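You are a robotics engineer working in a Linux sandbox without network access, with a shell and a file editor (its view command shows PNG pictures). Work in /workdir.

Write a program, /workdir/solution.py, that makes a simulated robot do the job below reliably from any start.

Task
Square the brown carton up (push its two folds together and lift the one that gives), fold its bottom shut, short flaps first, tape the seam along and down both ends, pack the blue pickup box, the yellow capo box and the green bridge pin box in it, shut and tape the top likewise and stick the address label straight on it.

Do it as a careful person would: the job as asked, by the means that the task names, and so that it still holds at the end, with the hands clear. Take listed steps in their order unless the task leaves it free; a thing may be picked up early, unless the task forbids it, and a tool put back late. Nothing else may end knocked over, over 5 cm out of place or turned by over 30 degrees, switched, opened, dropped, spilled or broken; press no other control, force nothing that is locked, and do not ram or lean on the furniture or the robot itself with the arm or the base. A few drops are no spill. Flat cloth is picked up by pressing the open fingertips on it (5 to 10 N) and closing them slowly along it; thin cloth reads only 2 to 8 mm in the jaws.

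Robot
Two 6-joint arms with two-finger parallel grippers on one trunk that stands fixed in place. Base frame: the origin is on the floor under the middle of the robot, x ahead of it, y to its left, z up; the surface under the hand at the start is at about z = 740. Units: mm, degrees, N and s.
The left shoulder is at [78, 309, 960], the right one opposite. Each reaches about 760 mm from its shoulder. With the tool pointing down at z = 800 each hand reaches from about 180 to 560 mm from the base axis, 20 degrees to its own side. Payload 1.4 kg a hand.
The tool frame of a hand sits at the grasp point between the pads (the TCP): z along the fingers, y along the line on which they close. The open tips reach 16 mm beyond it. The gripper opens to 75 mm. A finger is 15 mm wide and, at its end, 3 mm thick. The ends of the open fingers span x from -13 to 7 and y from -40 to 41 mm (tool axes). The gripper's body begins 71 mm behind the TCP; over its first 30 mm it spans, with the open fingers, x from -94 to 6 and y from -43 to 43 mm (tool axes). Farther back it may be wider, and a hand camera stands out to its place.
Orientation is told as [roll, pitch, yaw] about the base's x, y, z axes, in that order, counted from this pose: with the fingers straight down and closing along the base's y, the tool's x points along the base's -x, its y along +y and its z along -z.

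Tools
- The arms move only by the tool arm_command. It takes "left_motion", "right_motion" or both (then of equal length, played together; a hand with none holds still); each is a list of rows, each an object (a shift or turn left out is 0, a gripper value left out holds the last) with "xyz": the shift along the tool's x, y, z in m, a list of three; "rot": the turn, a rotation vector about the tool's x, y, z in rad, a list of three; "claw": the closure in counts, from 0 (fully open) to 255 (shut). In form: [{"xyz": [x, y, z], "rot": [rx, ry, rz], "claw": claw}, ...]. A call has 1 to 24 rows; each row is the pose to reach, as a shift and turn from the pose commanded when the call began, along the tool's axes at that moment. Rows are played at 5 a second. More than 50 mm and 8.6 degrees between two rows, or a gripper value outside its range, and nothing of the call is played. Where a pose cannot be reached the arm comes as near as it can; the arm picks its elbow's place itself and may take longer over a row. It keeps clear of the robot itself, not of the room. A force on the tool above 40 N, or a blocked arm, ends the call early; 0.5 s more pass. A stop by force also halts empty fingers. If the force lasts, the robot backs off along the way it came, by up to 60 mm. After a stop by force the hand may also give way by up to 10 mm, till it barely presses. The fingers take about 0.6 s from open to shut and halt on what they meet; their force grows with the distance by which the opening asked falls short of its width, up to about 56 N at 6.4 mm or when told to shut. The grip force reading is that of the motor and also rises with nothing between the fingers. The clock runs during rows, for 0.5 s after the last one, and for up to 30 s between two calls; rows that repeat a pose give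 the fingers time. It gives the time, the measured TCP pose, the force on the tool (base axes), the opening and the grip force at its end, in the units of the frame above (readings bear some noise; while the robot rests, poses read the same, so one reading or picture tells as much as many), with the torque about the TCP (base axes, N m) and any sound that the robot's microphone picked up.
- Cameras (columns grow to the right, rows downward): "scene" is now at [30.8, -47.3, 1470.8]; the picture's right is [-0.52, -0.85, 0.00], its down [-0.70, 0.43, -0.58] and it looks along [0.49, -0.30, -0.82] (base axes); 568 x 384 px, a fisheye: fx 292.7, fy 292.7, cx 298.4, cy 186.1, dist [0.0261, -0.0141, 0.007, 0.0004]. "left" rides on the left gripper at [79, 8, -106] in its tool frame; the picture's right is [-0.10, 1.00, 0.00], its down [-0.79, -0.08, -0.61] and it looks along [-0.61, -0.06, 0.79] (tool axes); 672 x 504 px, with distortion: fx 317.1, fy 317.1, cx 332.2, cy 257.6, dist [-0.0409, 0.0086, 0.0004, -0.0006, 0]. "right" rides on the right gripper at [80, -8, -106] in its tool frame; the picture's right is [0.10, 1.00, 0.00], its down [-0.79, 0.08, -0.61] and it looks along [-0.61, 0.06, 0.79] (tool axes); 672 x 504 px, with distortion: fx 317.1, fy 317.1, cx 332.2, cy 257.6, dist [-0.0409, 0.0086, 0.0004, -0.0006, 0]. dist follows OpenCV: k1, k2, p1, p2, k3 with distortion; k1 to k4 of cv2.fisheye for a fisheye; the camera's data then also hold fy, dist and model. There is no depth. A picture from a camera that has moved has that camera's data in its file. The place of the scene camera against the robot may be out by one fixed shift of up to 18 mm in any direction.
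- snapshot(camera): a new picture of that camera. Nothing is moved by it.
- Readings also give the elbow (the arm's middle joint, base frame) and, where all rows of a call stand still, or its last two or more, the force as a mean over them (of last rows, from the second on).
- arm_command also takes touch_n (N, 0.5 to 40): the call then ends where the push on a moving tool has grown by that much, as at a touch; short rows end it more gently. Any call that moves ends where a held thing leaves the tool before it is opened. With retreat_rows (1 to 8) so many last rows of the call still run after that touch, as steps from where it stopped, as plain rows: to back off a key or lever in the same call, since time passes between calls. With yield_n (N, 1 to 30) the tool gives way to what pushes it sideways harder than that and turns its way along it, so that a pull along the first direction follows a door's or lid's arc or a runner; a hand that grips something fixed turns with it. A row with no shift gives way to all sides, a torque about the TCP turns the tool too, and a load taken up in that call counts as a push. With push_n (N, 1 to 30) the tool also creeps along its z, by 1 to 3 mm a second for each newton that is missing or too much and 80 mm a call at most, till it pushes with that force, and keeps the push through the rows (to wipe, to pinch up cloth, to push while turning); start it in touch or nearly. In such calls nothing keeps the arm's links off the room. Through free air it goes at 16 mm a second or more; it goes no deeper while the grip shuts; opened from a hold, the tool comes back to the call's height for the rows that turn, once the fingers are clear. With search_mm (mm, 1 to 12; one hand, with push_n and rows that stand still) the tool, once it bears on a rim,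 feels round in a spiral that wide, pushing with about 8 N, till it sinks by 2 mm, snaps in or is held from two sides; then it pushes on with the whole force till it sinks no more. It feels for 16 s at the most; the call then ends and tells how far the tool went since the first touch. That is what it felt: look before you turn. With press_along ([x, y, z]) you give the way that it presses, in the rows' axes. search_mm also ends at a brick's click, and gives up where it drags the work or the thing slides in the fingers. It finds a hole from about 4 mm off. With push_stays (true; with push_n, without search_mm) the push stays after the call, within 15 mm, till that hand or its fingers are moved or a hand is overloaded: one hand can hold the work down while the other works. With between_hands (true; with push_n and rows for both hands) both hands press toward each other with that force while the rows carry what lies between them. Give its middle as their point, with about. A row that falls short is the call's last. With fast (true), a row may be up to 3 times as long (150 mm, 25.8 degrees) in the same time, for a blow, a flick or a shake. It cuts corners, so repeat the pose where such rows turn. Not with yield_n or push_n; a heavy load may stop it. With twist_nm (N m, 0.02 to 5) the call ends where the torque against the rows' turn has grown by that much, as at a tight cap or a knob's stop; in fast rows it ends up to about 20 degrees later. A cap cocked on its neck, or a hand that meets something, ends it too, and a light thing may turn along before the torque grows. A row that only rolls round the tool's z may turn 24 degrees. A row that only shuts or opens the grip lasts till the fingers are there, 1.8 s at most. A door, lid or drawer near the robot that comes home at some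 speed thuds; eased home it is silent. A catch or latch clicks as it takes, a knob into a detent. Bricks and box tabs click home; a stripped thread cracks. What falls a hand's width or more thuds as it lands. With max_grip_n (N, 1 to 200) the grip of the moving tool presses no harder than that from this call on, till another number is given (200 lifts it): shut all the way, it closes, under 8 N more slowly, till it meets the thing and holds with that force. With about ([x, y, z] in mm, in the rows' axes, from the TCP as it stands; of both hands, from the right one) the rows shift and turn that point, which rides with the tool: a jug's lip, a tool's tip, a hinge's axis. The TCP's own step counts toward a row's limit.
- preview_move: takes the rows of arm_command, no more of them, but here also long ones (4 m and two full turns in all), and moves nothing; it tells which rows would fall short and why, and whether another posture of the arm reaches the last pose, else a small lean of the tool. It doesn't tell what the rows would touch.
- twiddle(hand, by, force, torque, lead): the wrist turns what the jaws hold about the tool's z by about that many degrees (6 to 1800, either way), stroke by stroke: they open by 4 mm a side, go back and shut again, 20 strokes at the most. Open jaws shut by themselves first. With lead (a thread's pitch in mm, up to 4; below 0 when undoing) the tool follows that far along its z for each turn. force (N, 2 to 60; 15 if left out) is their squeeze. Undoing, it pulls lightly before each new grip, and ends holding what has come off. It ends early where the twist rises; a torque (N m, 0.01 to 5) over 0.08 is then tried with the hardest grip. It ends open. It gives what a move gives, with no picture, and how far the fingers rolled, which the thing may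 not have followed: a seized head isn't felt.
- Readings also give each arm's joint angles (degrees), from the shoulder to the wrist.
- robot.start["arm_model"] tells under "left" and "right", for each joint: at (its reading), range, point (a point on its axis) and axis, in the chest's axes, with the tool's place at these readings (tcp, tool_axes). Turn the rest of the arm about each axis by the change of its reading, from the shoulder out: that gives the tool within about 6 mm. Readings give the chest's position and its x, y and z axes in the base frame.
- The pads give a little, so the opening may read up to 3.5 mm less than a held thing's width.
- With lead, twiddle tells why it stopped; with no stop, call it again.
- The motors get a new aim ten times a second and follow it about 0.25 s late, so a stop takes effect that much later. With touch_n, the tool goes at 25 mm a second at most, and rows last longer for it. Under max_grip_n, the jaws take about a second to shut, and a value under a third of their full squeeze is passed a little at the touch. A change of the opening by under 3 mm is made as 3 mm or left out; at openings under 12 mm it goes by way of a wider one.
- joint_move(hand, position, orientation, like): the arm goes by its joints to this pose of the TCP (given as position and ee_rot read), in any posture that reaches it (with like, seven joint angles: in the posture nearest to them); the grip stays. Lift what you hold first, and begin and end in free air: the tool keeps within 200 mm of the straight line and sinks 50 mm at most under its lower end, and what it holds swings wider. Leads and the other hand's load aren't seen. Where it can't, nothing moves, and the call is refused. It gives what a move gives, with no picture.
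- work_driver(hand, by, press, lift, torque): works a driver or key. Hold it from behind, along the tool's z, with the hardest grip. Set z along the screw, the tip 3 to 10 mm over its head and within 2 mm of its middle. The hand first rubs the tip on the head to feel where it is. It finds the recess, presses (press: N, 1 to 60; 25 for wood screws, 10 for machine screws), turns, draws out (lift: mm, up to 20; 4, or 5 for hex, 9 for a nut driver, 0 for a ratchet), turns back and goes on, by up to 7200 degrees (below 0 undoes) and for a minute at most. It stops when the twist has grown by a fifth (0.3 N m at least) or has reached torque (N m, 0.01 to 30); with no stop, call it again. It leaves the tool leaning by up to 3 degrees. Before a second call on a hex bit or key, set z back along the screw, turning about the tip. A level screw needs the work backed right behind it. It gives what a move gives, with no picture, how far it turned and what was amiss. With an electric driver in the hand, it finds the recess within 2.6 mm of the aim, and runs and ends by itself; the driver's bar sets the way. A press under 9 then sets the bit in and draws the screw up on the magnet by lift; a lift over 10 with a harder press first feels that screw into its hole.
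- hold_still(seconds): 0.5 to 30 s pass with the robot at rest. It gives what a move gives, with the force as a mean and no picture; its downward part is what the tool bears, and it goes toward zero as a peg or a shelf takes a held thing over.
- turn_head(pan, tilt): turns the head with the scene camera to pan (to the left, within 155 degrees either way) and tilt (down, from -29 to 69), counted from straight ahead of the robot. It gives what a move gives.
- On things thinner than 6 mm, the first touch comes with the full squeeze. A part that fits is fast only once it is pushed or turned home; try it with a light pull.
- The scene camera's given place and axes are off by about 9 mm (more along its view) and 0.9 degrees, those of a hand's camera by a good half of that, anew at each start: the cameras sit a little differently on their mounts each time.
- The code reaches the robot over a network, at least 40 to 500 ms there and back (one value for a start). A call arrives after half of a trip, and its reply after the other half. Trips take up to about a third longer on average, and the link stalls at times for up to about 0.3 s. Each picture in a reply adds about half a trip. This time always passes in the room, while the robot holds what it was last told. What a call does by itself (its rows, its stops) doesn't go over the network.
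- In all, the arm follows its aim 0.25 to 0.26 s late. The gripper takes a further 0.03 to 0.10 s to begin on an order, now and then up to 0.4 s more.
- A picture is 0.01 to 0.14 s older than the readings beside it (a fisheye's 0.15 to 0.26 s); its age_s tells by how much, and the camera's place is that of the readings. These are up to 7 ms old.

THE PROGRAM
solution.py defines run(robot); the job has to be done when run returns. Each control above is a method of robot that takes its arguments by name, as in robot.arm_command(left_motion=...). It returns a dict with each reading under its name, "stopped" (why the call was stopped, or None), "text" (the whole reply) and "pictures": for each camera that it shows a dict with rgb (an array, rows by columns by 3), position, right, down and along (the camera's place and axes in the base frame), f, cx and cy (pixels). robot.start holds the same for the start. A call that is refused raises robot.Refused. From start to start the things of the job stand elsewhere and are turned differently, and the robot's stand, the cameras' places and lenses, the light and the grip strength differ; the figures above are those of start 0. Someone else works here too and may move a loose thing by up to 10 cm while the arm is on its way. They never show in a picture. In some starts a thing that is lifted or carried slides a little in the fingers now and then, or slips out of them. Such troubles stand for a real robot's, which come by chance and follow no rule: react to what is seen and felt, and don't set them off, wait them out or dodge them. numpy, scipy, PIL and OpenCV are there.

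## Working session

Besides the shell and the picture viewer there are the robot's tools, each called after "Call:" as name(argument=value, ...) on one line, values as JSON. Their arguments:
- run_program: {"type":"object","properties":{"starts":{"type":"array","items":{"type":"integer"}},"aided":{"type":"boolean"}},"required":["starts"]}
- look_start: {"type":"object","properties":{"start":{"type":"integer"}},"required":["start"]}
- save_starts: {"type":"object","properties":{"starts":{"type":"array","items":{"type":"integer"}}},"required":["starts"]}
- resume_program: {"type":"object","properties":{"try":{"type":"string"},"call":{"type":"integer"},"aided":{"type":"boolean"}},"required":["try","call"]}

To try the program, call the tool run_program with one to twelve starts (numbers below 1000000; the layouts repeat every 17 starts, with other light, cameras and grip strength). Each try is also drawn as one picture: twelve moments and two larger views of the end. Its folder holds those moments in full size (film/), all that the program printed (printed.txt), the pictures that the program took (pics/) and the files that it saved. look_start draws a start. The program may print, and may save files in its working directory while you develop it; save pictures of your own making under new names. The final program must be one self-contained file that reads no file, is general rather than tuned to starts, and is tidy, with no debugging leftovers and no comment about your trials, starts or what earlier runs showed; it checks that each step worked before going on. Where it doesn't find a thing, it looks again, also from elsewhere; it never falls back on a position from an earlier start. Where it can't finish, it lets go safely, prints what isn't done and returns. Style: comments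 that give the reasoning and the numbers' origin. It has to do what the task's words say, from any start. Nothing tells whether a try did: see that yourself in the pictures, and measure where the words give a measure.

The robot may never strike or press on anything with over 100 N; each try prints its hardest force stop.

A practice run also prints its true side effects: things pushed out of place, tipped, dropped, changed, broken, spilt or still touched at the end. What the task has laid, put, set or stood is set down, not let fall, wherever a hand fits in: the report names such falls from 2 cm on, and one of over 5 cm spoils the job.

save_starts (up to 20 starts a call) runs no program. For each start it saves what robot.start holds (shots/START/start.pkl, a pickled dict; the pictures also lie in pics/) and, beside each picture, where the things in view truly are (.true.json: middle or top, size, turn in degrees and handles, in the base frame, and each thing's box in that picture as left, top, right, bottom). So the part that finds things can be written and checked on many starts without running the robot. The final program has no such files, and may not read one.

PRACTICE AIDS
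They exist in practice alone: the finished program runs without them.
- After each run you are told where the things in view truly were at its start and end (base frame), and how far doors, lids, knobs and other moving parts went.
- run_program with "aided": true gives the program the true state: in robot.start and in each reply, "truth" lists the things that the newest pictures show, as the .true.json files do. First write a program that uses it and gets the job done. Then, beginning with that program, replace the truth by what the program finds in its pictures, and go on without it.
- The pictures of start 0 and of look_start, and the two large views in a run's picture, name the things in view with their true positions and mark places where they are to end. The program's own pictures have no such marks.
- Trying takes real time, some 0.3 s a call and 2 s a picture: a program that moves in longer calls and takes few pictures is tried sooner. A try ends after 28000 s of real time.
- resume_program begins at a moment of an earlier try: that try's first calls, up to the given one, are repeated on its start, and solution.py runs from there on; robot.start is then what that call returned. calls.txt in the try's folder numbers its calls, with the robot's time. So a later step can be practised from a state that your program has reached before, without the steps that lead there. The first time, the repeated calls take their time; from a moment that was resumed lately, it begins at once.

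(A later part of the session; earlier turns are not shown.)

```bash
cd /workdir && ls && wc -l src/*.py
```

```text
dev
pics
runs
shots
solution.py
src
start0
tmp
  325 src/a_core.py
  213 src/b_view.py
  179 src/c_plan.py
   90 src/d_carton.py
   41 src/d_gun.py
  483 src/e_job.py
 1331 total
```

```bash
cd /workdir && cat src/a_core.py
```

```text
import itertools
import pickle  #dev

import cv2
import numpy as np
from scipy.optimize import least_squares
from scipy.spatial.distance import cdist
from scipy.spatial.transform import Rotation

X, Y, Z = np.eye(3)
NONE = np.zeros(3)
TABLE = 740.0


class Trouble(Exception):
    """A step did not come off, and going on would do harm."""


# ---------------------------------------------------------------- geometry

def unit(v):
    return np.asarray(v, float) / np.linalg.norm(v)


def cosd(a):
    return np.cos(np.radians(a))


def sind(a):
    return np.sin(np.radians(a))


def atan2d(y, x):
    return np.degrees(np.arctan2(y, x))


def wrap(a, period=360):
    return (a + period / 2) % period - period / 2


def rot_x(a):
    c, s = cosd(a), sind(a)
    return np.array([[1, 0, 0], [0, c, -s], [0, s, c]])


def rot_y(a):
    c, s = cosd(a), sind(a)
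    return np.array([[c, 0, s], [0, 1, 0], [-s, 0, c]])


def rot_z(a):
    c, s = cosd(a), sind(a)
    return np.array([[c, -s, 0], [s, c, 0], [0, 0, 1]])


def turn(vector):
    """The rotation about a vector by its length in degrees."""
    return cv2.Rodrigues(np.radians(np.asarray(vector, float)))[0]


def turn_of(R):
    return np.degrees(Rotation.from_matrix(R).as_rotvec())


def rpy(roll, pitch, yaw):
    """Tool axes for the robot's roll, pitch and yaw (all 0: fingers down)."""
    return rot_z(yaw) @ rot_y(pitch) @ rot_x(roll) @ np.diag([-1.0, 1.0, -1.0])


def axes(z, x):
    """Axes with this z, and with x as near the given one as can be."""
    z = unit(z)
    x = unit(x - z * (z @ x))
    return np.column_stack([x, np.cross(z, x), z])


def cross_matrix(v):
    return np.cross(np.eye(3), v[..., None, :])


# -------------------------------------------------------------------- arms

# Lengths in mm, from robot.start["arm_model"] and matched to the pose readings.
UPPER_ARM, FOREARM, WRIST_LINK = 264.0, np.array([245.0, 0, 60]), 74.0
WRIST_TO_TCP = np.array([44.0, 0, 166.3])           # in tool axes
TOOL_IN_WRIST = np.array([[0, 0, 1.0], [0, 1, 0], [-1, 0, 0]])
JOINT_LOW = np.array([-148, -88, 2, -88, 2, -118.0])
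JOINT_HIGH = np.array([173, 118, 175, 88, 178, 118.0])
JOINT_LOW[2] = 20       # the elbow is straight at 14 degrees, and near there the arm is hard to steer
# The joints are springs (N m/rad: torque read over lag) with dry friction, which leaves
# each of them short of its aim by this many degrees.
JOINT_SPRING = np.array([80, 80, 80, 10, 10, 10.0])
JOINT_STICK = np.array([0.2, 0.62, 0.56, 0.42, 0.48, 0.36])
MOST_LEAD = 110.0   # an arm that stays about 120 mm short of its command counts as blocked
TIP = 16.0          # the fingertips reach so far beyond the TCP
OPEN = 75.0


class Pose:
    """A place of the tool, with what it is to exert there: a force (N) and a moment (N m)."""

    def __init__(self, p, R, force=NONE, moment=NONE):
        self.p, self.R = np.array(p, float), R
        self.force, self.moment = np.array(force, float), np.array(moment, float)

    def shifted(self, by):
        return Pose(self.p + by, self.R, self.force, self.moment)

    def pushing(self, force, at=None):
        """The same place with one more force, which acts at the given point."""
        lever = NONE if at is None else (at - self.p) / 1000
        return Pose(self.p, self.R, self.force + force, self.moment + np.cross(lever, force))

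    def toward(self, other, t):
        R = self.R @ turn(t * turn_of(self.R.T @ other.R))
        return Pose(self.p + t * (other.p - self.p), R, self.force + t * (other.force - self.force),
                    self.moment + t * (other.moment - self.moment))

    def apart(self, other):
        return np.linalg.norm(other.p - self.p), np.linalg.norm(turn_of(self.R.T @ other.R))


def tip_at(point, R):
    return Pose(point - TIP * R[:, 2], R)


class Arm:
    """One arm: its geometry, its errors as calibrated, and what it was last told."""

    def __init__(self, name):
        self.name, self.side = name, 1 if name == "right" else -1
        self.base = np.array([60.0, -300 * self.side, 960])
        self.offset, self.shift = np.zeros(6), np.zeros(3)      # true = read + these
        self.camera = None                  # the hand camera's place and axes in the tool frame
        self.q = self.width = None          # joints and opening as read
        self.told = None                    # the commanded pose, from which the rows count
        self.goal = None                    # where the tool is meant to be, truly
        self.heading, self.trim = np.zeros(6), np.zeros(6)

    def chain(self, q):
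        """Points on the six joint axes, the axes, and the tool's pose, for ideal joints."""
        R = rot_z(self.side * q[0])
        points, along = [self.base, self.base + 20 * R[:, 0]], [self.side * Z, R[:, 1]]
        for angle, link in ((q[1], UPPER_ARM * Z), (q[2] - 90, FOREARM), (q[3], WRIST_LINK * X)):
            R = R @ rot_y(angle)
            points.append(points[-1] + R @ link)
            along.append(R[:, 1])
        along[-1] = -self.side * R[:, 2]
        R = R @ rot_z(-self.side * (q[4] - 90))
        points.append(points[-1])
        along.append(self.side * R[:, 0])
        R = R @ rot_x(self.side * q[5]) @ TOOL_IN_WRIST
        return np.array(points), np.array(along), Pose(points[-1] + R @ WRIST_TO_TCP, R)

    def solve(self, p, R):
        """Ideal joints for a pose, elbow up; far outside the limits where it is out of reach."""
        wrist = p - R @ WRIST_TO_TCP - self.base
        yaw = atan2d(wrist[1], wrist[0])
        M = rot_z(-yaw) @ R @ TOOL_IN_WRIST.T
        swing, dip = np.degrees(np.arcsin(np.clip(M[1, 0], -1, 1))), atan2d(-M[2, 0], M[0, 0])
        M = rot_z(-swing) @ rot_y(-dip) @ M
        out = np.hypot(wrist[0], wrist[1]) - 20 - WRIST_LINK * cosd(dip)
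        up = wrist[2] + WRIST_LINK * sind(dip)
        span = np.hypot(out, up)
        cosine = (UPPER_ARM ** 2 + span ** 2 - FOREARM @ FOREARM) / (2 * UPPER_ARM * span)
        if abs(cosine) > 1:
            return JOINT_HIGH + 30 + 100 * (abs(cosine) - 1)
        shoulder = 90 - atan2d(up, out) - np.degrees(np.arccos(cosine))
        forearm = atan2d(FOREARM[2], FOREARM[0]) - atan2d(up - UPPER_ARM * cosd(shoulder),
                                                          out - UPPER_ARM * sind(shoulder))
        return np.array([self.side * yaw, shoulder, forearm - shoulder + 90, dip - forearm,
                         90 - self.side * swing, self.side * atan2d(M[2, 1], M[1, 1])])

    def pose_at(self, q):
        """The tool's true pose where the joints read q."""
        return self.chain(q + self.offset)[2].shifted(self.shift)

    def joints_for(self, pose):
        """What the joints read when the tool is truly at this pose."""
        return self.solve(pose.p - self.shift, pose.R) - self.offset

    @property
    def pose(self):
        return self.pose_at(self.q)

    def jacobian(self, q):
        points, along, tool = self.chain(q)
        return np.hstack([np.cross(along, (tool.p - points) / 1000), along]).T

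    def wind_up(self, pose, q):
        """How far the joints must be told beyond q for their springs to exert the pose's load."""
        if not (pose.force.any() or pose.moment.any()):
            return np.zeros(6)
        jacobian = self.jacobian(q)
        wound = jacobian.T @ np.r_[pose.force, pose.moment] / JOINT_SPRING
        return np.degrees(wound) * min(1, MOST_LEAD / (1000 * np.linalg.norm(jacobian[:3] @ wound)))

    def force_at(self, point):
        """The force that the tool exerts at a point, from how far the joints lag behind their command."""
        lag = self.solve(self.told.p, self.told.R) - self.q - JOINT_STICK * self.heading - self.trim
        per_newton = np.column_stack([self.wind_up(self.pose.pushing(axis, point), self.q) for axis in np.eye(3)])
        return np.linalg.lstsq(per_newton / JOINT_STICK[:, None], lag / JOINT_STICK, rcond=None)[0]

    def room(self, pose):
        """Degrees left to the nearest joint limit, at the pose and at the command for it."""
        q = self.joints_for(pose)
        both = np.array([q, q + self.wind_up(pose, q)])
        return min((both - JOINT_LOW).min(), (JOINT_HIGH - both).min())

    def command_for(self, pose):
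        """The pose to command so that the tool comes to this one, with its load and friction."""
        q = self.joints_for(pose)
        step = q - self.joints_for(self.goal)
        self.heading = np.clip(self.heading + step / 0.15, -1, 1)
        self.goal = pose
        q = q + self.wind_up(pose, q) + JOINT_STICK * self.heading + self.trim
        return self.chain(np.clip(q, JOINT_LOW + 0.3, JOINT_HIGH - 0.3))[2]

    def line(self, poses, speed, spin=35.0):
        """Rows from the present goal straight through the poses, at so many mm and degrees a second."""
        rows, last = [], self.goal
        for pose in poses:
            mm, degrees = last.apart(pose)
            newtons = np.linalg.norm(pose.force - last.force)
            n = int(np.ceil(max(5 * mm / speed, 5 * degrees / spin, newtons / 2.5, 1e-6)))
            rows += [last.toward(pose, (i + 1) / n) for i in range(n)]
            last = pose
        return rows

    def swing(self, first, last, step=38.0, angle=7.0):
        """Rows from one pose to another with all joints turning evenly."""
        a, b = self.joints_for(first), self.joints_for(last)
        probe = [self.pose_at(a + (b - a) * t) for t in np.linspace(0, 1, 9)]
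        gaps = np.array([p.apart(q) for p, q in zip(probe, probe[1:])]).max(0)
        n = int(np.ceil(8 * max(gaps[0] / step, gaps[1] / angle, 1e-6)))
        rows = []
        for t in np.arange(1, n + 1) / n:
            at, load = self.pose_at(a + (b - a) * t), first.toward(last, t)
            rows.append(Pose(at.p, at.R, load.force, load.moment))
        return rows


def claw(width):
    return int(np.clip(round(255 * (1 - width / OPEN)), 0, 255))


class Body:
    """The robot, moved in true poses."""

    def __init__(self, robot):
        self.robot = robot
        self.left, self.right = self.arms = Arm("left"), Arm("right")
        self.head = (NONE, np.eye(3))       # the scene camera's error, in its own axes
        self.take(robot.start)
        self.start_afresh()

    def take(self, reply):
        self.reply = reply
        for arm in self.arms:
            read = Pose(reply[arm.name + "_position"], rpy(*reply[arm.name + "_ee_rot"]))
            arm.q, arm.width = arm.solve(read.p, read.R), reply[arm.name + "_grip_width"]

    def start_afresh(self):
        """At the start and after any stop, both arms count their rows from where they are read."""
        for arm in self.arms:
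            arm.told, arm.goal = arm.chain(arm.q)[2], arm.pose
            arm.heading = np.zeros(6)

    def play(self, paths, widths=None, **options):
        """Plays a list of poses for each arm, together. Tells whether they ran to their end."""
        count = max(len(path) for path in paths.values())
        for arm, path in paths.items():
            if min(arm.room(pose) for pose in path) < -2:
                DEV.note('dry', 'unreachable', [(i, len(path), p.p, arm.joints_for(p).round()) for i, p in enumerate(path) if arm.room(p) < -2][::3])  #dev
                raise Trouble(f"the {arm.name} arm cannot reach")
        last, rows = {arm: arm.told for arm in paths}, []
        for i in range(count):
            row = {arm: arm.command_for(path[min(i, len(path) - 1)]) for arm, path in paths.items()}
            gaps = np.array([last[arm].apart(row[arm]) for arm in paths]).max(0)
            n = int(max(gaps[0] / 48, gaps[1] / 8.3)) + 1       # a row may be 50 mm and 8.6 degrees
            rows += [{arm: last[arm].toward(row[arm], (k + 1) / n) for arm in paths} for k in range(n)]
            last = row
        for first in range(0, len(rows), 24):
            motions = {}
            for arm in paths:
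                poses, old = [row[arm] for row in rows[first:first + 24]], arm.told
                grip = {"claw": claw(widths[arm])} if widths and arm in widths else {}
                motions[arm.name + "_motion"] = [
                    {"xyz": (old.R.T @ (pose.p - old.p) / 1000).tolist(),
                     "rot": np.radians(turn_of(old.R.T @ pose.R)).tolist(), **grip} for pose in poses]
                arm.told = poses[-1]
            self.take(self.robot.arm_command(**motions, **options))
            DEV.moved(self, paths)  #dev
            if self.reply["stopped"] or "out of reach" in self.reply["text"]:
                self.start_afresh()
                return False
        return True

    def move(self, goals, speed=150.0, spin=35.0, widths=None, **options):
        """Moves arms in straight lines, each to a pose or through a list of them."""
        paths = {arm: arm.line(goal if isinstance(goal, list) else [goal], speed, spin)
                 for arm, goal in goals.items()}
        return self.play(paths, widths, **options)

    def settle(self, *arms, within=1.2):
        """Takes out what the joints still lack of their goals; for tools that touch nothing."""
        for attempt in range(5):
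            off = [arm for arm in arms if max(np.array(arm.pose.apart(arm.goal)) * [1, 2]) > within]
            if not off:
                break
            for arm in off if attempt else ():      # the first time, they may only be late
                error = arm.joints_for(arm.goal) - arm.q
                worth = abs(error) > 0.08
                # A joint that overshot has to cross its whole friction band first.
                arm.trim += worth * error * np.where(error * arm.heading > 0, 1.0, 0.4)
                arm.heading = np.where(worth, np.sign(error), arm.heading)
            self.play({arm: [arm.goal] * 2 for arm in off})

    def grip(self, widths, **options):
        self.play({arm: [arm.goal] * 4 for arm in widths}, widths, **options)

    def look(self, camera):
        picture = self.robot.snapshot(camera=camera)
        DEV.looked(self, camera, picture)  #dev
        return View(picture["pictures"][camera], self, camera)
```

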